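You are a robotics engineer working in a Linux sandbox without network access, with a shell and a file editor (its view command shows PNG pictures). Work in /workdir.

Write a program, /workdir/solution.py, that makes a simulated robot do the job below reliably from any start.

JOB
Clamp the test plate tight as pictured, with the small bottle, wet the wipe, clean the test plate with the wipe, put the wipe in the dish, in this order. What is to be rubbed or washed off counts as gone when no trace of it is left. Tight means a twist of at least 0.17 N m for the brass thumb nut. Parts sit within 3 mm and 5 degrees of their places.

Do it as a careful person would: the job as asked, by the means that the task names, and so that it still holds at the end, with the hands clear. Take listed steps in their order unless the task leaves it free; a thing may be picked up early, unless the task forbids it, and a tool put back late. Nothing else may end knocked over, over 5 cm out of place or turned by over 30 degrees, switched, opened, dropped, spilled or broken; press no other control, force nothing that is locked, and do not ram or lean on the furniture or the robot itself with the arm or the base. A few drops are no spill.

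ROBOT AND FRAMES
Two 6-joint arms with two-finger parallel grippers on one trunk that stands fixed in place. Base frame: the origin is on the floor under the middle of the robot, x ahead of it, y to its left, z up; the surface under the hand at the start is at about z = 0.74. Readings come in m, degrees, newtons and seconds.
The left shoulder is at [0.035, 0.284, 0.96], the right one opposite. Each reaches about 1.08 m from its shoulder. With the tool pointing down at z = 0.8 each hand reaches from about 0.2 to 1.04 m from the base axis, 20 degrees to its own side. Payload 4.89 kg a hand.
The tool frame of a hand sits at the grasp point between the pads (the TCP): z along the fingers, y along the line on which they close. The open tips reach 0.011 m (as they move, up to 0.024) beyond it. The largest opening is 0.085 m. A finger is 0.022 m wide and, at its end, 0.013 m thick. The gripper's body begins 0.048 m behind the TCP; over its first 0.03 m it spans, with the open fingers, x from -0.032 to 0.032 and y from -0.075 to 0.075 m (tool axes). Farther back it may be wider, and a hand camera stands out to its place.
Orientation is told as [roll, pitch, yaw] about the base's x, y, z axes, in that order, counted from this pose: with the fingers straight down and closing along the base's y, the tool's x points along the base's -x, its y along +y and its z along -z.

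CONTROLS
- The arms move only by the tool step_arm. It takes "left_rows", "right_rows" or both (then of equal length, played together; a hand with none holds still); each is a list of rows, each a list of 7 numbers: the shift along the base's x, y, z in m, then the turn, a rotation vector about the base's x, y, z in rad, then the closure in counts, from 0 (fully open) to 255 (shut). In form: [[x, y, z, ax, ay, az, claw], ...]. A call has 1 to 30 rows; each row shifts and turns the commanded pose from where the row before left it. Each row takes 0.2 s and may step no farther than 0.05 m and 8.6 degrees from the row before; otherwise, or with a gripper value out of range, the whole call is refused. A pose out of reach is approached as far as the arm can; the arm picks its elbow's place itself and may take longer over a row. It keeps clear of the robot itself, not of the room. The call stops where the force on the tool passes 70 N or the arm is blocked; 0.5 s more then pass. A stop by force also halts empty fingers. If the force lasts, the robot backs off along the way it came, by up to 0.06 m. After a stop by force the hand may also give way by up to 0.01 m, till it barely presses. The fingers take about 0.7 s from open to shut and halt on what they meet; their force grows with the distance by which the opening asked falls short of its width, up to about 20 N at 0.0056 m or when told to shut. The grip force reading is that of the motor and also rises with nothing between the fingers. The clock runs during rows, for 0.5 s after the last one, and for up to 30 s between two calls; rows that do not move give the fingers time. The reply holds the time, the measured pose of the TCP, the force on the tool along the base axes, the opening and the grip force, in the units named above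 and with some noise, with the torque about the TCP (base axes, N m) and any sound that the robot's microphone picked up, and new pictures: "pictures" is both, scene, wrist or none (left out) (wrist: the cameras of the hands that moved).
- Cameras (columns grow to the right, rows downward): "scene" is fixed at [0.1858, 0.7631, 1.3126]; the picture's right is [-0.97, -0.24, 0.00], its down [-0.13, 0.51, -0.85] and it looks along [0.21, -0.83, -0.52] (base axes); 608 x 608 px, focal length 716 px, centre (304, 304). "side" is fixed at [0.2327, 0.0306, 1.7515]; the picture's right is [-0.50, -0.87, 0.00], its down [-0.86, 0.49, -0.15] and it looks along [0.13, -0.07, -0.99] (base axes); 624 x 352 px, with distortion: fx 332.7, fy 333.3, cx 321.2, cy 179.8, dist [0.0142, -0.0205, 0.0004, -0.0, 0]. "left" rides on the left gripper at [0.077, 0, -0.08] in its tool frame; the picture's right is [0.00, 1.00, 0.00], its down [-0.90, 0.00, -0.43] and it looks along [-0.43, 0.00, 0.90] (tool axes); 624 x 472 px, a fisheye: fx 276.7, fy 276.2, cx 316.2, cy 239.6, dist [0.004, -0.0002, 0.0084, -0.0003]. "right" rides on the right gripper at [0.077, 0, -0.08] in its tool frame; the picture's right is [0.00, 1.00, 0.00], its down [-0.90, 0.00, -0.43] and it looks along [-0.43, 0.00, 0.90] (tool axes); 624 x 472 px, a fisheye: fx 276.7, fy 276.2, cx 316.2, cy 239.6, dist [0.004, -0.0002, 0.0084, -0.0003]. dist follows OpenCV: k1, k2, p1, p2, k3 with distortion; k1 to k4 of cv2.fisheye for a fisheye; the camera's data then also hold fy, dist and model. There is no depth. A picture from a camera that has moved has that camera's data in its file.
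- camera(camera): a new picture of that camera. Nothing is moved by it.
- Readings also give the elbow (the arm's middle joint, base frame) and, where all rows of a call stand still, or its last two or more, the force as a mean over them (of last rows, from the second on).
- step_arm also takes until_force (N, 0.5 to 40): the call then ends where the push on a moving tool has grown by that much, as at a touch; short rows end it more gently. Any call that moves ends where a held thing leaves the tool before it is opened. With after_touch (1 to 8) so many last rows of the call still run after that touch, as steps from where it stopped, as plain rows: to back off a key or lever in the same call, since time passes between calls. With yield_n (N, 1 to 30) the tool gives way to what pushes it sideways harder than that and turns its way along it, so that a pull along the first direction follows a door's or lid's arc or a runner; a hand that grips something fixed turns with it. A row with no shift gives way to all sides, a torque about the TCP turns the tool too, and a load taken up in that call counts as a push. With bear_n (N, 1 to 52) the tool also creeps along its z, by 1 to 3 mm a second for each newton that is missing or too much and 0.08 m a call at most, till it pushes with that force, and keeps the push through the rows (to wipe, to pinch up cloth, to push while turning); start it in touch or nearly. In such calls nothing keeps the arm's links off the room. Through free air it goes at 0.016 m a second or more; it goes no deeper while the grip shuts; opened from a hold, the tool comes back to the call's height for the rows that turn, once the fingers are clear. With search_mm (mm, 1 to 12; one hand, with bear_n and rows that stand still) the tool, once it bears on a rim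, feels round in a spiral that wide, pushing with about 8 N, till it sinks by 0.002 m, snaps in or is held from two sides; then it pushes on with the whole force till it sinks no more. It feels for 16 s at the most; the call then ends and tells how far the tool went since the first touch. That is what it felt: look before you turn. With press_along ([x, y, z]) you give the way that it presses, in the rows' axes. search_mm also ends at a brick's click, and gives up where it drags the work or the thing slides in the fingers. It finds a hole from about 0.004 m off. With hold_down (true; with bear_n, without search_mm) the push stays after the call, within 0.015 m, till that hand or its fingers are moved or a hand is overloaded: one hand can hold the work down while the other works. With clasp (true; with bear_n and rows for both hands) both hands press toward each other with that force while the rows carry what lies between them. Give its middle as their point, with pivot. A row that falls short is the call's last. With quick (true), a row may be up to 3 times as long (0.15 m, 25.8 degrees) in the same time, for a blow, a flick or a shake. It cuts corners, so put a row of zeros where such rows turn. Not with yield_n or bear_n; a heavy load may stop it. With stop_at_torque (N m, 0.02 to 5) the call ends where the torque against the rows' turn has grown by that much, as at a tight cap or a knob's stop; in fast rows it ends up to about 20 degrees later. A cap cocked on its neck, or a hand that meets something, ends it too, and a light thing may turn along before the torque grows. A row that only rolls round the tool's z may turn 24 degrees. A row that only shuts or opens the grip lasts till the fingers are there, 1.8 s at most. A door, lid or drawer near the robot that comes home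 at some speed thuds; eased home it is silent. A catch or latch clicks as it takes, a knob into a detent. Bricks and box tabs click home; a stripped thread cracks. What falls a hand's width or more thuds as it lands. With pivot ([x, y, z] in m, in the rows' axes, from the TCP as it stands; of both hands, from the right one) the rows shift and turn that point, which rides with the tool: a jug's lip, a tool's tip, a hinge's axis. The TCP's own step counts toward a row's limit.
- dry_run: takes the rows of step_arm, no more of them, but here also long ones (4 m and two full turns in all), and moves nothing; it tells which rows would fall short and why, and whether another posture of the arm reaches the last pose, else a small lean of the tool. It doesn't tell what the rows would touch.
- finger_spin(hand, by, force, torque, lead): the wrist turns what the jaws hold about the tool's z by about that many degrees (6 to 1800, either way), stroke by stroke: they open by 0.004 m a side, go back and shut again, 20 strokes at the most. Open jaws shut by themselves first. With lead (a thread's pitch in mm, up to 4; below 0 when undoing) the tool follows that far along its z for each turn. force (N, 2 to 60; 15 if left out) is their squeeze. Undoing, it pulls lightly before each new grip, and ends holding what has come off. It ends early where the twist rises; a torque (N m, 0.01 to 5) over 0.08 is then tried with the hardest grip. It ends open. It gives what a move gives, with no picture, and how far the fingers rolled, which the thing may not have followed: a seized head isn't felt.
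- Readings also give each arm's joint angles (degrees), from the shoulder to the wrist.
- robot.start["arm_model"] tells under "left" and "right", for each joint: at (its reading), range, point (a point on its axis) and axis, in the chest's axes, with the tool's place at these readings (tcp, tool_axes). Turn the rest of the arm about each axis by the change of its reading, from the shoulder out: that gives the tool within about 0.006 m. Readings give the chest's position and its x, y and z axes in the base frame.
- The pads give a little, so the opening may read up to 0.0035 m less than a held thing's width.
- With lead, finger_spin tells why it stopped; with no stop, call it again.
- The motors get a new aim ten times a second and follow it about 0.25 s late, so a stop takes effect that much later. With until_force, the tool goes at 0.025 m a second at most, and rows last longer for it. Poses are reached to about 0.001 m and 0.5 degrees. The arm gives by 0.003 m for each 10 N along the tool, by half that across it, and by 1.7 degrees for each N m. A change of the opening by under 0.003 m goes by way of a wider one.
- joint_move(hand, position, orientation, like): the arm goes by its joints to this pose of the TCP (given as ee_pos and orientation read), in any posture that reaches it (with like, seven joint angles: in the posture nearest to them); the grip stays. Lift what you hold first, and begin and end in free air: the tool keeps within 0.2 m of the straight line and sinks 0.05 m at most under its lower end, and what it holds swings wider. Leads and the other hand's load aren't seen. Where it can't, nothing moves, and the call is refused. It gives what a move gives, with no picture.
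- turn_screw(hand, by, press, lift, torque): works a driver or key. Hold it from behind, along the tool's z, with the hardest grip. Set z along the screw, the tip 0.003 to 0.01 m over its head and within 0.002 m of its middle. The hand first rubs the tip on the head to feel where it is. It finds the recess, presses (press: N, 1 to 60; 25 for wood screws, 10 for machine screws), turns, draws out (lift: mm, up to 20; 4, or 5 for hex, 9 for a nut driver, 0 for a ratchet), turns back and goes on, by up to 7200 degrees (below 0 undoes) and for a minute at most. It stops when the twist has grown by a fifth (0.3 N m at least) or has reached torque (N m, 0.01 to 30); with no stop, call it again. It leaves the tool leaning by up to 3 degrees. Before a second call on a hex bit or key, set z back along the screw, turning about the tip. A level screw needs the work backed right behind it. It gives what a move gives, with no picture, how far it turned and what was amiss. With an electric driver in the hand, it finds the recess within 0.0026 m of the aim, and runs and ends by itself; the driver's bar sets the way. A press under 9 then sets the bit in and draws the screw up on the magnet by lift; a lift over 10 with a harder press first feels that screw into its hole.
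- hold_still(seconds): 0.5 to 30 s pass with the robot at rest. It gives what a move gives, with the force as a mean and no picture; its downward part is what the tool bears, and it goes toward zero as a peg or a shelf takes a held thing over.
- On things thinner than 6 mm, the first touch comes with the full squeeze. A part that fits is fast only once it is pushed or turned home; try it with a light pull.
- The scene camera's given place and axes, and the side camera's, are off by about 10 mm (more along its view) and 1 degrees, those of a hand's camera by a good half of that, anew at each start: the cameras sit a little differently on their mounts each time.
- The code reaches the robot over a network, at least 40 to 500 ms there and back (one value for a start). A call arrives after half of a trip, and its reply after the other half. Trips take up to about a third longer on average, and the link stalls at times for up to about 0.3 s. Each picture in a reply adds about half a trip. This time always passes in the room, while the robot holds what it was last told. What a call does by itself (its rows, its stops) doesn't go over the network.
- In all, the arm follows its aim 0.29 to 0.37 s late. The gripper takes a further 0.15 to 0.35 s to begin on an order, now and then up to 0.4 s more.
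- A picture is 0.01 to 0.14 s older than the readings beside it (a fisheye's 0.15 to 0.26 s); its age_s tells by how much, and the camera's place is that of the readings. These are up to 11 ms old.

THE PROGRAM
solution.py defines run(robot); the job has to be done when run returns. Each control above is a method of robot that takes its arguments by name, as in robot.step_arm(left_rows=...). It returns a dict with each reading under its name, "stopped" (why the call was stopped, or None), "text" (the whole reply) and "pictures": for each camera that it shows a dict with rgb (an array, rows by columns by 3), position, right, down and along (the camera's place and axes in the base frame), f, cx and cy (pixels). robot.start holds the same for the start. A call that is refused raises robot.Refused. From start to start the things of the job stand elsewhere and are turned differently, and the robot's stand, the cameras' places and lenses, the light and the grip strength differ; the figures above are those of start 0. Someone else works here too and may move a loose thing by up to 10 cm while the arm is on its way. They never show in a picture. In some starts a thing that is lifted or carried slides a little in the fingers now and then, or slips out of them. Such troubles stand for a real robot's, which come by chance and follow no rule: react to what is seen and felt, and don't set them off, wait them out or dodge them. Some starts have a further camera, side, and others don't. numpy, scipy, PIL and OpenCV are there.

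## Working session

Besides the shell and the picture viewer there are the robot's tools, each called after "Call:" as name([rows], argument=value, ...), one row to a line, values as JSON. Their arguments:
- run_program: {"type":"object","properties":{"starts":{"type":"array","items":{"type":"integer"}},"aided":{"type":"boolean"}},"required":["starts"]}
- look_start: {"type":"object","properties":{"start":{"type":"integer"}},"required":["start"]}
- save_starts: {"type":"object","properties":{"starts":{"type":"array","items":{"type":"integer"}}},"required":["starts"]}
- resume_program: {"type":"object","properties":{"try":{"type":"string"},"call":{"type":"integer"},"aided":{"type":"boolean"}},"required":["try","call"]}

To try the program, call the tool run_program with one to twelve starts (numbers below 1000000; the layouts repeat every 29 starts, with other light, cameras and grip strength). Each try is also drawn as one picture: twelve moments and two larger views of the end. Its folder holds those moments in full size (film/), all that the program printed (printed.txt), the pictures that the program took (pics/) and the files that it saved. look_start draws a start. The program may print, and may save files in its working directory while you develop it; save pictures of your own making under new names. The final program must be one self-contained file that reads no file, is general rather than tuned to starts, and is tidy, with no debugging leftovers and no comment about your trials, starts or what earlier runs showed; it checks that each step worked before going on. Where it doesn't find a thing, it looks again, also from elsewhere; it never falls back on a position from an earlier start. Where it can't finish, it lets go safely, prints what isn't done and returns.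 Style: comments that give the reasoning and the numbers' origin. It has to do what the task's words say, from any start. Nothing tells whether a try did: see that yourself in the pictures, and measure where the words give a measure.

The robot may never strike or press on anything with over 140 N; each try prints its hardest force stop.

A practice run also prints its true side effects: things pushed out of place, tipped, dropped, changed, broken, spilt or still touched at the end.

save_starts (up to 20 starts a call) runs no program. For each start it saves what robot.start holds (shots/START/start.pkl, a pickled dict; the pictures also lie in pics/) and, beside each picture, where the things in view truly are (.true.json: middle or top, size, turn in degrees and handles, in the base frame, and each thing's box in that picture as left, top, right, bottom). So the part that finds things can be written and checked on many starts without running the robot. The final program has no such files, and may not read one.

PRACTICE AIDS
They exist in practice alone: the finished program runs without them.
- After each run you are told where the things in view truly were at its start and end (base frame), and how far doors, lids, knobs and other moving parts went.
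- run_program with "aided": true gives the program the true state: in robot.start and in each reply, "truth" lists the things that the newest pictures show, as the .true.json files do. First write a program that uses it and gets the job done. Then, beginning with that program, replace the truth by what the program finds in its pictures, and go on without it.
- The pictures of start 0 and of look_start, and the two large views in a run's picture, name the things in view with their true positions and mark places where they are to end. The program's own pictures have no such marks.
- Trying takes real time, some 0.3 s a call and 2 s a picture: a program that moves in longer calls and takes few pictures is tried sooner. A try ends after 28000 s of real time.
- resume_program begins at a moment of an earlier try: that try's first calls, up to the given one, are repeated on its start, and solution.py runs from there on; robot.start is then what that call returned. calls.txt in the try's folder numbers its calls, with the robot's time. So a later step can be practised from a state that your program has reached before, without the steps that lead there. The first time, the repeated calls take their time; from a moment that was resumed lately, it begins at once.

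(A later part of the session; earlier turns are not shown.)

View /workdir/pics/m.png

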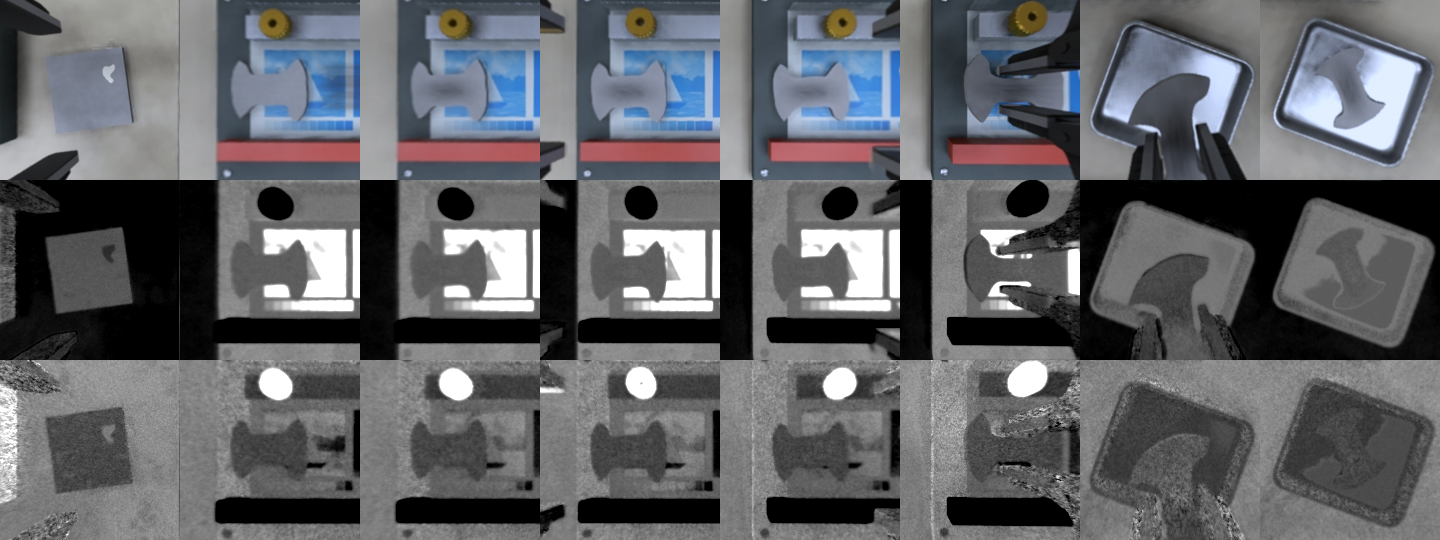

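```bash
cd /workdir; wc -l src/*.py; cat src/a.py src/b.py
```

```text
  141 src/a.py
  199 src/b.py
  221 src/c.py
  191 src/d.py
  290 src/e.py
  148 src/f.py
  151 src/g.py
  290 src/h.py
 1631 total
"""Clamp the test plate, wet the wipe, clean the plate and put the wipe in the dish.

The clamp base is fixed to the table.  It is the frame for the whole job and the target on
which both hand cameras are calibrated.  Loose things are found by colour in top views made
from several pictures, and measured by fitting their edges to close pictures, also in the hand.
Lengths are in m and angles in degrees.  The sizes of things were measured on the parts; those
of the gripper come from its description.
"""
import itertools

import cv2
import numpy as np
from numpy.linalg import inv
from scipy import ndimage
from scipy.spatial.transform import Rotation

TABLE = 0.74


class Trouble(Exception):
    """A step went wrong; it may be tried again after a new look."""


# ---------------------------------------------------------------- frames

def frame(x=0.0, y=0.0, z=0.0, yaw=0.0, pitch=0.0, roll=0.0):
    """A frame as a 4 x 4 matrix.  Its first five numbers make a pose; hands never need to roll."""
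    a, b, c = np.diag(np.radians([roll, pitch, yaw]))
    return twist([x, y, z, *c]) @ twist([0, 0, 0, *b]) @ twist([0, 0, 0, *a])


def twist(v):
    """The frame of a shift v[:3] and a rotation vector v[3:] (rad)."""
    F = np.eye(4)
    F[:3, :3] = cv2.Rodrigues(np.array(v[3:], float))[0]
    F[:3, 3] = v[:3]
    return F


def step_between(A, B):
    """Shift and rotation vector, in the robot's axes, that lead from frame A to frame B."""
    return np.concatenate([B[:3, 3] - A[:3, 3], Rotation.from_matrix(B[:3, :3] @ A[:3, :3].T).as_rotvec()])


def stepped(A, step):
    B = twist(step)
    B[:3, :3] = B[:3, :3] @ A[:3, :3]
    B[:3, 3] += A[:3, 3]
    return B


def place(F, points):
    return np.asarray(points, float) @ F[:3, :3].T + F[:3, 3]


def local(F, points):
    return (np.asarray(points, float) - F[:3, 3]) @ F[:3, :3]


def yaw_of(F):
    # Read from the y axis, which stays level however the frame is pitched.
    return np.degrees(np.arctan2(-F[0, 1], F[1, 1]))


def pose_of(F):
    return np.array([*F[:3, 3], yaw_of(F), -np.degrees(np.arcsin(F[2, 0]))])


def raised(pose, by):
    return pose + np.array([0, 0, by, 0, 0])


def at_height(pose, z):
    return raised(pose, z - pose[2])


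def subdivide(poses, shift, turn):
    """The poses that follow the first one in steps of at most shift (m) and turn (degrees)."""
    out = []
    for a, b in itertools.pairwise(poses):
        count = int(np.ceil(max(np.linalg.norm((b - a)[:3]) / shift, np.linalg.norm((b - a)[3:]) / turn) - 1e-6))
        out += [a + (b - a) * (k + 1) / count for k in range(count)]
    return out


def wrap(angle, period=360.0):
    return (angle + period / 2) % period - period / 2


def apart(A, B):
    return np.hypot(*(A[:2, 3] - B[:2, 3]))


def ramp(x, low, high):
    return np.clip((x - low) / (high - low), 0, 1)


# ---------------------------------------------------------------- the gripper's shape

def claw_for(opening):
    """Closure count that gives this opening (measured on the gripper)."""
    return int(round(np.interp(opening, [0, 0.018, 0.035, 0.052, 0.085], [255, 200, 150, 100, 0])))


def tip_depth(opening):
    """How far the fingertips reach beyond the TCP; they swing forward as they shut."""
    return np.interp(opening, [0.025, 0.035, 0.052, 0.07, 0.085], [0.024, 0.0232, 0.0208, 0.0165, 0.011])


def gripper_balls(opening):
    """The gripper as balls (x, y, z, radius) in the hand frame.

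    The hand frame sits at the TCP and is parallel to the robot's axes when the orientation
    reads zero: z leads back to the wrist, the fingers close along y, the camera is at -x.
    """
    tip, pad = -tip_depth(opening), opening / 2
    balls = [(0, 0, 0.078, 0.032), (0, 0, 0.105, 0.04), (0, 0, 0.135, 0.04), (0, 0, 0.17, 0.042),
             (-0.084, 0, 0.094, 0.026), (-0.055, 0, 0.112, 0.016), (0.048, 0, 0.115, 0.02)]
    for side in (-1, 1):
        balls += [(x, side * (pad + 0.0065), tip + z, 0.0065)
                  for x in (-0.005, 0.005) for z in (0.005, 0.014, 0.023, 0.032, 0.041)]
        balls += [(x, side * (pad + y), tip + z, 0.011)
                  for x in (-0.007, 0.007) for y, z in ((0.011, 0.054), (0.023, 0.054))]
        balls += [(0, side * (0.046 + pad / 4), 0.062, 0.018), (0, side * 0.046, 0.085, 0.018),
                  (0, side * (0.018 + pad / 2), tip + 0.074, 0.018)]
    return np.array(balls)


def carried(F, balls):
    return np.c_[place(F, balls[:, :3]), balls[:, 3]]


def gap(balls, blocks):
    """The least distance between balls and blocks; a block is a frame, half sizes and a rounding."""
    return min(((np.linalg.norm(np.maximum(abs(local(F, balls[:, :3])) - half, 0), axis=1) - balls[:, 3]).min()
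                - radius for F, half, radius in blocks), default=1.0)


def swept(poses, balls):
    """The balls of a hand at many places on its way through the poses."""
    return np.concatenate([carried(frame(*pose), balls) for pose in [poses[0], *subdivide(poses, 0.015, 8)]])


# ---------------------------------------------------------------- pictures

class View:
    """A picture of a hand's fisheye camera."""

    def __init__(self, picture, hand, hand_frame, opening):
        self.rgb = picture["rgb"].astype(np.float32)
        self.hand, self.hand_frame, self.opening = hand, hand_frame, opening
        u, _, vt = np.linalg.svd(np.array([picture["right"], picture["down"], picture["along"]]).T)
        self.given = np.eye(4)
        self.given[:3, :3], self.given[:3, 3] = u @ vt, picture["position"]
        self.focal = np.array([picture["f"], picture["fy"]])
        self.centre = np.array([picture["cx"], picture["cy"]])
        self.dist = picture["dist"]
        self.table_colour = None

    @property
    def camera(self):
        return self.given @ self.hand.mount

    def project(self, points, camera=None):
        p = local(self.camera if camera is None else camera, points)
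        r = np.hypot(p[..., 0], p[..., 1]) + 1e-12
        t = np.arctan2(r, p[..., 2])
        t = t * np.polyval([*self.dist[::-1], 1], t * t)
        return p[..., :2] * (t / r)[..., None] * self.focal + self.centre

    def free_pixels(self, margin=0.003):
        """Mask of the pixels that are inside the lens circle and not hidden by the fingers."""
        rows, cols = self.rgb.shape[:2]
        mask = np.zeros((rows, cols), np.uint8)
        cv2.circle(mask, (cols // 2, rows // 2), int(0.48 * cols), 1, -1)
        mask[:4] = mask[-4:] = 0
        balls = gripper_balls(self.opening)
        balls = balls[balls[:, 2] < 0.09]
        centres = place(self.hand_frame, balls[:, :3])
        distance = np.linalg.norm(centres - self.camera[:3, 3], axis=1)
        for (u, v), r in zip(self.project(centres), (balls[:, 3] + margin) / distance * self.focal[0]):
            cv2.circle(mask, (int(u), int(v)), int(r + 1), 0, -1)
        return mask

    def sample(self, pixels, image=None):
        """Colours (or the values of another image) at an array of pixels."""
        grid = pixels.astype(np.float32).reshape(-1, pixels.shape[-2], 2)
        out = cv2.remap(self.rgb if image is None else image, grid, None, cv2.INTER_LINEAR)
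        return out.reshape(pixels.shape[:-1] + out.shape[2:])

    def colours(self, points):
        """Colours at world points, divided by the table's, and which of the points are seen."""
        pixels = self.project(points)
        return self.sample(pixels) / self.table_colour, self.sample(pixels, self.free_pixels()) > 0

    def balance(self, base):
        """Take the table's colour from the ground round the base, most of which is bare."""
        x, y = np.meshgrid(np.arange(-0.11, 0.26, 0.008), np.arange(-0.29, 0.42, 0.008))
        ground = np.stack([x, y, 0 * x], -1)[(abs(x) > 0.11) | (abs(y) > 0.145)]
        pixels = self.project(place(base, ground))
        rgb = self.sample(pixels)[self.sample(pixels, self.free_pixels()) > 0] + 1
        tint = rgb / rgb.mean(1, keepdims=True)
        if self.hand.tint is None:
            self.hand.tint = np.median(tint, 0)
        bare = np.abs(tint - self.hand.tint).max(1) < 0.04
        if bare.sum() > 40:
            self.hand.brightness = np.median(rgb[bare].mean(1))
        self.table_colour = (self.hand.tint * self.hand.brightness).astype(np.float32)


# ---------------------------------------------------------------- fitting edges

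# Weights on the table-balanced (r, g, b) that are higher inside a thing than round it.
DARK, RED, BLUE, YELLOW = (-1 / 3, -1 / 3, -1 / 3), (1, -1, 0), (-1, 0, 1), (0.5, 0.5, -1)
ANY = (0, 0, 0)  # for an edge whose background may be lighter or darker


def edge_points(xy, normal, z, colour, wall=0.0, fillet=0.0):
    """Rows of: point on a top edge, level outward normal, colour weights, wall, fillet.

    Where the camera sees the wall under an edge, the outline is the wall's foot.  A wall of
    nan means that the edge is used only where it is the outline itself.
    """
    return np.array([[*p, z, *n, 0, *colour, wall, fillet] for p, n in zip(xy, normal)])


def rectangle(x0, x1, y0, y1, z, colour, spacing=0.004, **more):
    xy, normal = [], []
    for a, b, n in (((x0, y0), (x1, y0), (0, -1)), ((x0, y1), (x1, y1), (0, 1)),
                    ((x0, y0), (x0, y1), (-1, 0)), ((x1, y0), (x1, y1), (1, 0))):
        length = np.hypot(b[0] - a[0], b[1] - a[1])
        count, corner = max(10, int(length / spacing)), min(0.2, 0.008 / length)
        xy += [np.add(a, t * np.subtract(b, a)) for t in np.linspace(corner, 1 - corner, count)]
        normal += [n] * count
    return edge_points(xy, normal, z, colour, **more)


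def circle(x, y, radius, z, colour, count=32, **more):
    turn = np.linspace(0, 2 * np.pi, count, endpoint=False)
    normal = np.stack([np.cos(turn), np.sin(turn)], 1)
    return edge_points(normal * radius + (x, y), normal, z, colour, **more)


def outline(edges, F, view, blockers):
    """The edge points that this view should show, moved onto the outline (in the frame F)."""
    eye = local(F, view.camera[:3, 3])
    point, normal, wall, fillet = edges[:, :3].copy(), edges[:, 3:6], edges[:, 9], edges[:, 10]
    facing = ((eye - point) * normal).sum(1)
    point[:, 2] -= np.where(facing > 0, np.nan_to_num(wall), 0)
    # On a rounded edge the outline lies where the ray grazes the rounding.
    graze = np.cross(point - eye, np.cross([0, 0, 1], normal))
    graze *= np.sign((graze * normal).sum(1, keepdims=True)) / np.linalg.norm(graze, axis=1, keepdims=True)
    point += fillet[:, None] * (graze - normal - [0, 0, 1])
    world = place(F, point)
    seen = view.sample(view.project(world), view.free_pixels()) > 0
    seen &= ~(np.isnan(wall) & (facing > -0.01)) & ~hidden(world, view.camera[:3, 3], blockers)
    return point[seen], normal[seen], edges[seen, 6:9]


def hidden(points, eye, blockers):
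    """Which points lie behind one of the blocks."""
    out = np.zeros(len(points), bool)
    rays = points - eye
    length = (rays ** 2).sum(1)
    for F, half, radius in blockers:
        start, size = local(F, eye), np.add(half, radius + 0.001)
        near = start @ start - (rays @ (F[:3, 3] - eye)) ** 2 / length < size @ size
        ray = rays[near] @ F[:3, :3] + 1e-12
        a, b = (-size - start) / ray, (size - start) / ray
        out[near] |= np.minimum(a, b).max(1) < np.minimum(np.maximum(a, b).min(1), 1)
    return out


def find_edges(view, F, point, normal, colour, reach):
    """Look across each edge point, up to reach to both sides, for the strongest colour step.

    Gives the pixels found, the pixel normals and which steps are clear enough to count.
    """
    pixel = view.project(place(F, point))
    along = view.project(place(F, point + 0.001 * np.cross([0, 0, 1], normal))) - pixel
    out = view.project(place(F, point + 0.001 * normal)) - pixel
    along /= np.linalg.norm(along, axis=1, keepdims=True)
    across = along[:, ::-1] * [1, -1]
    per_mm = (across * out).sum(1)
    across *= np.sign(per_mm)[:, None]
    window = np.clip(abs(per_mm) * reach * 1000, 1.5, 30)
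    s = np.arange(-int(window.max()) - 5, int(window.max()) + 5.1, 0.5)
    line = pixel[:, None] + across[:, None] * s[:, None]
    rgb = sum(view.sample(line + side * along[:, None]) for side in (-1, 0, 1)) / 3 / view.table_colour
    change, s = rgb[:, :-4] - rgb[:, 4:], s[2:-2]
    step = np.where(colour.any(1, keepdims=True), (change * colour[:, None]).sum(2), abs(change).mean(2))
    best = np.where(abs(s) <= window[:, None], step, -9).argmax(1)
    near = best[:, None] + np.arange(-4, 5)
    values = np.take_along_axis(step, near, 1)
    peak = values[:, 4]
    weight = np.clip(values - 0.5 * peak[:, None], 0, None) + 1e-9
    shift = (weight * s[near]).sum(1) / weight.sum(1)
    clear = (peak > 0.05) & (peak >= values[:, 2:7].max(1))
    return pixel + across * shift[:, None], across, clear


def fit(edges, F, views, spread, reach=0.006, blockers=()):
    """Move the frame F till the edges lie on those in the views.

    spread tells how far F may be off along and about its own axes (m, rad; zero holds it).
    Six more entries let the mount of the views' camera be fitted too.  Gives the new frame and
    the share of the visible edges that were found in place: of those that face x or of those
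    that face y, whichever is less, as a bar shifted along itself still matches with its sides.
    """
    spread = np.r_[spread, np.zeros(12 - len(spread))]
    free, x = np.flatnonzero(spread), np.zeros(12)

    def misses(x, found):
        at, mount = F @ twist(x[:6]), twist(x[6:])
        return np.concatenate([((view.project(place(at, point), view.camera @ mount) - pixel) * across).sum(1)
                               for view, point, pixel, across in found])

    shown = [(view, *outline(edges, F, view, blockers)) for view in views]
    shown = [item for item in shown if len(item[1])]
    mount_before = views[0].hand.mount
    for window in np.geomspace(reach, 0.0007, 5):
        views[0].hand.mount = mount_before @ twist(x[6:])
        steps = [find_edges(view, F @ twist(x[:6]), *rest, window) for view, *rest in shown]
        views[0].hand.mount = mount_before
        found = [(view, point[clear], pixel[clear], across[clear])
                 for (view, point, _, _), (pixel, across, clear) in zip(shown, steps)]
        if sum(len(item[1]) for item in found) < 12:
            return F, 0.0
        for _ in range(4):
            # Gauss-Newton with Cauchy weights, so that stray edges count for little.
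            miss = misses(x, found)
            J = np.stack([(misses(x + 1e-5 * np.eye(12)[i], found) - miss) / 1e-5 for i in free], 1)
            weight = 1 / (1 + (miss / max(0.4, 1.5 * np.median(abs(miss)))) ** 2)
            prior = 1 / spread[free] ** 2
            x[free] -= np.linalg.solve((J.T * weight) @ J + np.diag(prior), J.T @ (weight * miss) + prior * x[free])
    views[0].hand.mount = mount_before @ twist(x[6:])
    good = np.concatenate([clear for _, _, clear in steps])
    good[good] = abs(misses(x, found)) < 1.5
    facing = np.concatenate([normal[:, :2] for _, _, normal, _ in shown]) ** 2
    return F @ twist(x[:6]), (good @ facing / (facing.sum(0) + 1)).min()
```

```bash
cd /workdir; cat src/c.py src/d.py
```

```text
# ---------------------------------------------------------------- the things of the job

class Thing:
    """A thing with its frame at the middle of its underside and x along its length.

    size is its box, tone tells from table-balanced colours how much a spot looks like it,
    edges are fitted to pictures, and blocks (middle, half sizes, rounding) stand for it when
    the hand has to keep clear.  period is the turn after which it looks the same (0: round).
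    """

    def __init__(self, name, size, tone, edges, period, blocks=None, level=None):
        self.name, self.size, self.tone, self.edges, self.period = name, np.array(size), tone, edges, period
        self.shape = blocks or [((0, 0, size[2] / 2), self.size / 2, 0.0)]
        self.level = size[2] * 0.7 if level is None else level
        self.balls = np.array([(*np.add(middle, p), radius) for middle, half, radius in self.shape for p in
                               itertools.product(*(np.linspace(-h, h, int(np.ceil(h / 0.01)) + 1) for h in half))])
        self.frame = None

    def blocks(self, F=None):
        F = self.frame if F is None else F
        return [] if F is None else [(F @ frame(*middle), half, radius) for middle, half, radius in self.shape]

    def template(self, u, v):
        """The tone expected at these spots: 1 on the thing, 0 in a rim round it, else nan."""
        if self.period:
            outside = np.maximum(abs(u) - self.size[0] / 2, abs(v) - self.size[1] / 2)
        else:
            outside = np.hypot(u, v) - self.size[0] / 2
        return np.where(outside < 0.012, 1 - ramp(outside, -0.001, 0.003), np.nan)


class Plate(Thing):
    """The plate looks pale, with two blue pictures and a step wedge that tell its turn."""

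    def template(self, u, v):
        tone = 0.35 * super().template(u, v)
        tone[(abs(abs(u) - 0.045) < 0.041) & (abs(v - 0.001) < 0.0335)] = 1
        tone[(abs(u + 0.02) < 0.024) & (abs(v + 0.0415) < 0.005)] = 1
        tone[np.hypot(u - 0.046, v - 0.003) < 0.031] = 0.55
        tone[(v > -0.018) & (abs(u + 0.046) < 0.5 * (0.022 - v))] = 0.4
        return tone


def chroma(rgb, weights):
    """A colour difference with the brightness divided out, so that shadows don't count."""
    return rgb @ np.array(weights, np.float32) / (rgb.mean(-1) + 0.02)


# The limits lie between the table (0) and the things: bare metal and white cloth read about
# 0.25 on BLUE, the print and the cap 0.5 to 1, the red bar 1.2 on RED, brass 1 on YELLOW.
def grey_tone(rgb):
    return ramp(chroma(rgb, BLUE), 0.04, 0.16)


def print_tone(rgb):
    return ramp(chroma(rgb, BLUE), 0.0, 0.75)


def red_tone(rgb):
    return ramp(chroma(rgb, RED), 0.35, 0.8)


def brass_tone(rgb):
    return ramp(chroma(rgb, YELLOW), 0.12, 0.45) * (1 - red_tone(rgb))


def navy_tone(rgb):
    return ramp(chroma(rgb, BLUE), 0.36, 0.54) * (1 - ramp(rgb[..., 1], 0.75, 0.9))


def dark_tone(rgb):
    return 1 - ramp(rgb.mean(-1), 0.6, 0.85)


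BASE_TOP, SHEET = 0.016, 0.0006
STUD_X, STUD_Y, STUD_TOP = 0.054, 0.060, 0.037
PIN_X, PIN_TOP = -0.063, 0.0275
HOLE = (0.5, 0, -1)  # a hole is darker or, with the table behind it, less blue than the metal


def make_base():
    studs = [((STUD_X, y, STUD_TOP / 2), (0, 0, STUD_TOP / 2 - 0.003), 0.003) for y in (-STUD_Y, STUD_Y)]
    pins = [((PIN_X, y, PIN_TOP / 2), (0, 0, PIN_TOP / 2 - 0.003), 0.003) for y in (-0.11, 0.11)]
    # The foot lies in its own shadow, so only the rounded top edges are used.
    edges = rectangle(-0.1003, 0.1003, -0.1353, 0.1353, BASE_TOP, DARK, wall=np.nan, fillet=0.0025)
    return Thing("base", (0.2, 0.27, BASE_TOP), dark_tone, edges, 180,
                 [((0, 0, BASE_TOP / 2), (0.1, 0.135, BASE_TOP / 2), 0)] + studs + pins, BASE_TOP)


def make_plate():
    # The lip stands along the +y edge, next to the holes.
    edges = np.concatenate([rectangle(x0, x1, -0.0327, 0.0343, SHEET, BLUE, 0.003)
                            for x0, x1 in ((-0.086, -0.004), (0.004, 0.086))])
    edges = edges[(abs(edges[:, 0] - 0.046) > 0.021) | (edges[:, 4] < 0.5)]  # the flower reaches the rim
    wedge = rectangle(-0.06, 0.0035, -0.0466, -0.0367, SHEET, BLUE, 0.003)
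    rim = rectangle(-0.1, 0.1, -0.075, 0.075, SHEET, BLUE, 0.008)
    edges = np.concatenate([edges, wedge[wedge[:, 4] < -0.5], rim[rim[:, 4] < 0.5]]
                           + [circle(x, STUD_X, 0.0036, SHEET, HOLE, 16) for x in (-STUD_Y, STUD_Y)])
    return Plate("plate", (0.2, 0.15, 0.018), print_tone, edges, 360,
                 [((0, 0, 0), (0.1, 0.075, SHEET / 2), 0), ((0, 0.075, 0.009), (0.1, SHEET / 2, 0.009), 0)], SHEET)


def make_head_bar():
    # Its side walls mirror the table, so the top edges count from every side.
    edges = np.concatenate([rectangle(-0.095, 0.095, -0.011, 0.011, 0.013, ANY)]
                           + [circle(x, 0, 0.0034, 0.013, DARK, 20) for x in (-STUD_Y, STUD_Y)])
    return Thing("silver bar", (0.19, 0.022, 0.013), grey_tone, edges, 180)


def make_tail_bar():
    return Thing("red bar", (0.24, 0.018, 0.015), red_tone,
                 rectangle(-0.1195, 0.1195, -0.0085, 0.0085, 0.015, RED, wall=0.015), 180)


def make_nut():
    # A knurled disc on a narrower collar.
    edges = np.r_[circle(0, 0, 0.0122, 0.0142, YELLOW, 40, wall=0.0102), circle(0, 0, 0.0038, 0.0142, DARK, 16)]
    return Thing("nut", (0.025, 0.025, 0.015), brass_tone, edges, 0, [((0, 0, 0.0075), (0, 0, 0), 0.0125)])


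def make_bottle():
    # It is found by its cap; x points the way that the open lid hangs.
    blocks = [((0, 0, 0.06), (0, 0, 0.05), 0.025), ((0, 0, 0.137), (0, 0, 0), 0.02),
              ((0.031, 0, 0.162), (0, 0, 0), 0.019)]
    return Thing("bottle", (0.034, 0.034, 0.175), navy_tone,
                 circle(0, 0, 0.016, 0.147, (-1, 0, 0.7), 40, wall=0.017), 0, blocks, 0.141)


def make_wipe():
    return Thing("wipe", (0.075, 0.075, 0.004), grey_tone,
                 rectangle(-0.0375, 0.0375, -0.0375, 0.0375, 0.004, BLUE, wall=0.003), 90)


def make_dish():
    walls = [((x * 0.061, y * 0.051, 0.011), (0.004 if x else 0.065, 0.004 if y else 0.055, 0.011), 0)
             for x, y in ((1, 0), (-1, 0), (0, 1), (0, -1))]
    return Thing("dish", (0.13, 0.11, 0.022), grey_tone,
                 rectangle(-0.065, 0.065, -0.055, 0.055, 0.022, BLUE, wall=np.nan), 180, walls)


# ---------------------------------------------------------------- searching

def top_view(tone, views, points, blockers):
    """The mean tone over the views at a grid of world points; nan where none sees them."""
    total, weights = 0.0, 0.0
    for view in views:
        rgb, seen = view.colours(points)
        seen &= ~hidden(points.reshape(-1, 3), view.camera[:3, 3], blockers).reshape(seen.shape)
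        # Flat views smear whatever has height, so steep ones count most; under 20 degrees not at all.
        ray = view.camera[:3, 3] - points
        steep = ray[..., 2] / np.linalg.norm(ray, axis=-1)
        weight = np.where(seen & (steep > 0.34), steep ** 8, 0)
        total, weights = total + weight * tone(rgb), weights + weight
    return np.where(weights > 0, total / (weights + 1e-12), np.nan)


def likely_places(thing, views, area, blockers, cell, doubtful=None):
    """Slide and turn the thing's template over a top view; gives the three best (score, frame).

    area is a frame on the surface and the x and y limits of the search in it.  Where
    doubtful(x, y) is true, bare table doesn't count against the thing.
    """
    F, (x0, x1), (y0, y1) = area
    x, y = np.meshgrid(np.arange(x0, x1, cell), np.arange(y0, y1, cell), indexing="ij")
    tone = top_view(thing.tone, views, place(F, np.stack([x, y, 0 * x + thing.level], -1)), blockers)
    if doubtful:
        tone[doubtful(x, y) & (tone < 0.15)] = np.nan
    seen = np.isfinite(tone).astype(np.float32)
    tone = np.nan_to_num(tone).astype(np.float32)
    half = int(np.hypot(*thing.size[:2]) / 2 / cell) + 6
    a, b = np.mgrid[-half:half + 1, -half:half + 1] * cell

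    def correlate(image, kernel):
        return cv2.filter2D(image, -1, kernel.astype(np.float32), borderType=cv2.BORDER_CONSTANT)

    turns = np.arange(0, thing.period or 1, 4)
    scores = []
    for turn in np.radians(turns):
        t = thing.template(a * np.cos(turn) + b * np.sin(turn), b * np.cos(turn) - a * np.sin(turn))
        w = np.isfinite(t) / np.isfinite(t).sum()
        variance, t = np.nanvar(t), np.nan_to_num(t)
        error = correlate(tone ** 2, w) - 2 * correlate(tone, w * t) + correlate(seen, w * t * t)
        # 1 is a perfect match and 0 no better than a plain surface; what is hidden proves nothing.
        match = 1 - error / np.maximum(correlate(seen, w), 0.05) / variance
        scores.append(match * np.sqrt(abs(correlate(seen, t / t.sum()))))
    scores, out = np.array(scores), []
    for _ in range(3):
        k, i, j = np.unravel_index(scores.argmax(), scores.shape)
        out.append((scores[k, i, j], F @ frame(x[i, j], y[i, j], 0, turns[k])))
        alike = abs(wrap(turns - turns[k], thing.period or 360)) < 30
        scores[alike, max(i - 6, 0):i + 7, max(j - 6, 0):j + 7] = -1
    return out


def settle(thing, F, views, blockers, reach=0.007):
    """Fit a thing that rests on something: it lies about level, at about the height of F."""
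    if thing.period:
        return fit(thing.edges, F, views, [0.01, 0.01, 0, 0, 0, 0.1], reach, blockers)
    return fit(thing.edges, F, views, [0.01, 0.01], reach, blockers)


def search(thing, views, area, blockers, cell=0.003, doubtful=None):
    """How well the thing's look and edges match the views at best (0: nowhere), and its frame there."""
    best = 0.0, None
    for score, F in likely_places(thing, views, area, blockers, cell, doubtful):
        if score > 0.35:
            F, quality = settle(thing, F, views, blockers, 2.5 * cell)
            if quality > 0.3 and score * quality > best[0]:
                best = score * quality, F
    return best


def turn_to_lid(F, views):
    """Turn the bottle's frame so that x points where the lid, a disc leaning 50 degrees, is seen."""
    disc = place(frame(0.031, 0, 0.162, pitch=-50), circle(0, 0, 0.012, 0, DARK, 16)[:, :3])
    turns = np.arange(0, 360, 4)
    tone = top_view(navy_tone, views, np.array([place(F @ frame(yaw=turn), disc) for turn in turns]), [])
    score = ndimage.gaussian_filter1d(np.nan_to_num(tone, nan=0.3).mean(1), 3, mode="wrap")
    return F @ frame(yaw=turns[score.argmax()])


# ---------------------------------------------------------------- an arm and its hand

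class Arm:
    """The kinematics of an arm, from the robot's own description of it."""

    def __init__(self, start, side):
        model, chest, tool = start["arm_model"][side], np.eye(4), np.eye(4)
        chest[:3, :3], chest[:3, 3] = np.transpose(start["chest axes"]), start["chest position"]
        tool[:3, :3], tool[:3, 3] = np.transpose(model["tool_axes"]) * [-1, 1, -1], model["tcp"]
        self.used = np.any(model["axis"], 1)
        self.rest, self.hand = np.radians(model["at"])[self.used], chest @ tool
        self.points = place(chest, model["point"])[self.used]
        self.axes = np.array(model["axis"])[self.used] @ chest[:3, :3].T
        # Keep 4 degrees from each stop, the elbow from lying straight or folding onto the
        # body, and the wrist's middle joint 28 degrees from where two axes line up.
        self.limits = np.array(model["range"])[self.used] + [4, -4]
        self.limits[2], self.limits[4] = (15, 153), (28, 152)

    def forward(self, joints):
        """The hand's frame, and a point on each joint's axis and its direction."""
        T, points, axes = np.eye(4), [], []
        for point, axis, turn in zip(self.points, self.axes, joints - self.rest):
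            points.append(place(T, point))
            axes.append(T[:3, :3] @ axis)
            link = twist([0, 0, 0, *axis * turn])
            link[:3, 3] = point - link[:3, :3] @ point
            T = T @ link
        return T @ self.hand, np.array(points), np.array(axes)

    def solve(self, pose, joints):
        """Joints near the given ones that reach the pose (damped Newton steps), or None."""
        goal = frame(*pose)
        for _ in range(16):
            F, points, axes = self.forward(joints)
            miss = step_between(F, goal)
            if abs(miss).max() < 0.002:
                return joints
            J = np.r_[np.cross(axes, F[:3, 3] - points).T, axes.T]
            step = J.T @ np.linalg.solve(J @ J.T + 1e-5 * np.eye(6), miss)
            joints = joints + step * min(1, 0.6 / abs(step).max())
        return None

    def allows(self, joints, blocks):
        """Whether the joints are within their limits and the links, as balls of 0.065 m, are clear."""
        if joints is None or np.any(np.clip(np.degrees(joints), *self.limits.T) != np.degrees(joints)):
            return False
        F, points, _ = self.forward(joints)
        links = [*np.linspace(points[2], points[3], 5), points[4], place(F, [0, 0, 0.242])]
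        return gap(np.c_[links, np.full(len(links), 0.065)], blocks) > 0.005

    def strain(self, pose):
        """A cost that grows as the wrist comes close to the arm's foot, where it may meet the trunk."""
        return ramp(0.35 - np.hypot(*(place(frame(*pose), [0, 0, 0.242]) - self.points[0])[:2]), 0, 0.08)

    def posture(self, pose, blocks):
        """The joints at this pose, or None.  The last joint has under a full turn, so they are unique."""
        joints = self.rest
        for share in (0, 0.5, 1) if abs(pose[4]) > 20 else (1,):
            solved = self.solve(pose * [1, 1, 1, 1, share], joints)
            joints = joints if solved is None and share < 1 else solved
        if joints is not None:
            joints = np.r_[joints[:-1], wrap(joints[-1], 2 * np.pi)]
        return joints if self.allows(joints, blocks) else None

    def follow(self, poses, joints, blocks):
        """The joints at the end of a way through the poses, or None if the arm can't take it."""
        for pose in subdivide(poses, 0.08, 25):
            joints = self.solve(pose, joints)
            if not self.allows(joints, blocks):
                return None
        return joints


class Hand:
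    """Moves one hand and keeps its readings, its camera's calibration and what it holds."""

    def __init__(self, robot, side):
        self.robot, self.side, self.arm = robot, side, Arm(robot.start, side)
        self.sign = 1 if side == "left" else -1
        self.mount, self.tint, self.brightness, self.base = np.eye(4), None, None, None
        self.claw, self.load, self.hold, self.release, self.sounds = 0, None, None, None, ""
        self.note(robot.start)
        self.forget_aim()

    def note(self, reply):
        self.reply = reply
        self.frame = frame(*reply[self.side + "_ee_pos"], *reply[self.side + "_orientation"][::-1])
        self.joints = np.radians(reply[self.side + "_joint angles"])[self.arm.used]
        self.opening, self.grip = reply[self.side + "_opening"], reply[self.side + "_finger_force"]
        self.sounds += str(reply.get("heard", ""))
        if self.load and "left the tool" in (reply.get("stopped") or ""):
            self.load.frame = self.load = None

    def forget_aim(self):
        # Rows count from the commanded pose, which can't be read.  The hand lands some 0.3 mm
        # and 0.15 degrees round it, so it is tracked here and corrected by a running mean.
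        self.aim, self.landings = self.frame.copy(), 0

    @property
    def pose(self):
        return pose_of(self.aim)

    def view(self):
        return View(self.reply["pictures"][self.side], self, self.frame, self.opening)

    def from_here(self, poses):
        """The present pose and the given ones, with whole turns taken out of the first step."""
        turns = poses[0][3] - self.pose[3] - wrap(poses[0][3] - self.pose[3])
        return [self.pose] + [np.subtract(pose, [0, 0, 0, turns, 0]) for pose in poses]

    def steps(self, poses, shift, turn):
        frames = [self.aim] + [frame(*pose) for pose in subdivide(self.from_here(poses), shift, turn)]
        return [step_between(A, B) for A, B in itertools.pairwise(frames)]

    def reaches(self, poses):
        """The robot's own word on a way; it also knows its trunk and the other arm."""
        for coarse in (1, 1.5, 2.5, 4):
            steps = self.steps(poses, 0.15 * coarse, 40 * coarse)
            if len(steps) <= 30:
                break
        try:
            reply = self.robot.dry_run(**{self.side + "_rows": [[*step.tolist(), self.claw] for step in steps]})
        except self.robot.Refused:
            return True  # too long to ask about; the way has passed this program's own checks
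        return "fall short" not in reply["text"]

    def play(self, steps, claws=None, look=False, **options):
        """Send rows.  Tells whether they ended at a touch that was asked for."""
        claws = [self.claw] * len(steps) if claws is None else claws
        self.claw = claws[-1]
        rows = [[*map(float, step), int(claw)] for step, claw in zip(steps, claws)]
        # The arm is 0.37 s late and a picture 0.26 s old at most; two rows more let both catch up.
        rows += [[0.0] * 6 + [int(self.claw)]] * (2 if look else 0)
        while rows:
            part, rows = rows[:30], rows[30:]
            pictures = {"pictures": "wrist"} if look and not rows else {}
            self.note(self.robot.step_arm(**{self.side + "_rows": part}, **pictures, **options))
            for row in part:
                self.aim = stepped(self.aim, row[:6])
            stopped = self.reply["stopped"] or ""
            if "as much as was asked" in stopped:
                way = np.array(part[0][:3]) / np.linalg.norm(part[0][:3])
                self.aim[:3, 3] += way * (way @ (self.frame - self.aim)[:3, 3])
                return True
            if stopped or "bear_n" in options or "out of reach" in self.reply["text"]:
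                self.forget_aim()
            if stopped or "out of reach" in self.reply["text"]:
                raise Trouble(stopped or f"the {self.side} hand fell short")
        return False

    def move(self, *poses, claw=None, pace=0.045, look=False):
        """Go through the poses in straight lines, at most pace m in each row."""
        self.claw = self.claw if claw is None else claw
        steps = self.steps(poses, pace, min(8, 250 * pace)) or [np.zeros(6)]
        self.play(steps, look=look)
        # The motors ignore a change of aim under 1 mm or 0.5 degrees, so only larger ones teach anything.
        fresh = np.repeat([np.linalg.norm(steps[-1][:3]) > 0.004, np.linalg.norm(steps[-1][3:]) > 0.025], 3)
        self.landings = np.minimum(self.landings + fresh, 6)
        self.aim = stepped(self.aim, step_between(self.aim, self.frame) * fresh / np.maximum(self.landings, 1))

    def lift(self, by, **options):
        self.move(raised(self.pose, by), **options)

    def lower(self, depth, force=2.5, pace=0.001):
        """Go straight down, gently; tells whether something was touched on the way."""
        count = max(1, int(np.ceil(depth / pace)))
        return self.play([[0, 0, -depth / count, 0, 0, 0]] * count, until_force=force)

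    def set_claw(self, claw, look=False):
        self.play([np.zeros(6)], [claw], look)

    def squeeze(self, force):
        """Close on a thick thing till it is held with about this force; steps under 4 counts are ignored."""
        while self.grip < force and self.claw < claw_for(self.opening) + 28:
            self.set_claw(self.claw + 4)
            print(f"DBG squeeze {self.claw} {self.opening} {self.grip}")

    def take(self, thing, release):
        """Note that the thing is now held, and the opening that will let it go."""
        self.load, self.hold, self.release = thing, inv(self.frame) @ thing.frame, release

    def backed(self, by):
        """The pose farther back along the fingers."""
        return pose_of(self.aim @ frame(z=by))

    def balls(self, opening=None):
        """The gripper and what it holds, as balls in the hand frame."""
        balls = gripper_balls(self.opening if opening is None else opening)
        return balls if self.load is None else np.r_[balls, carried(self.hold, self.load.balls)]
```

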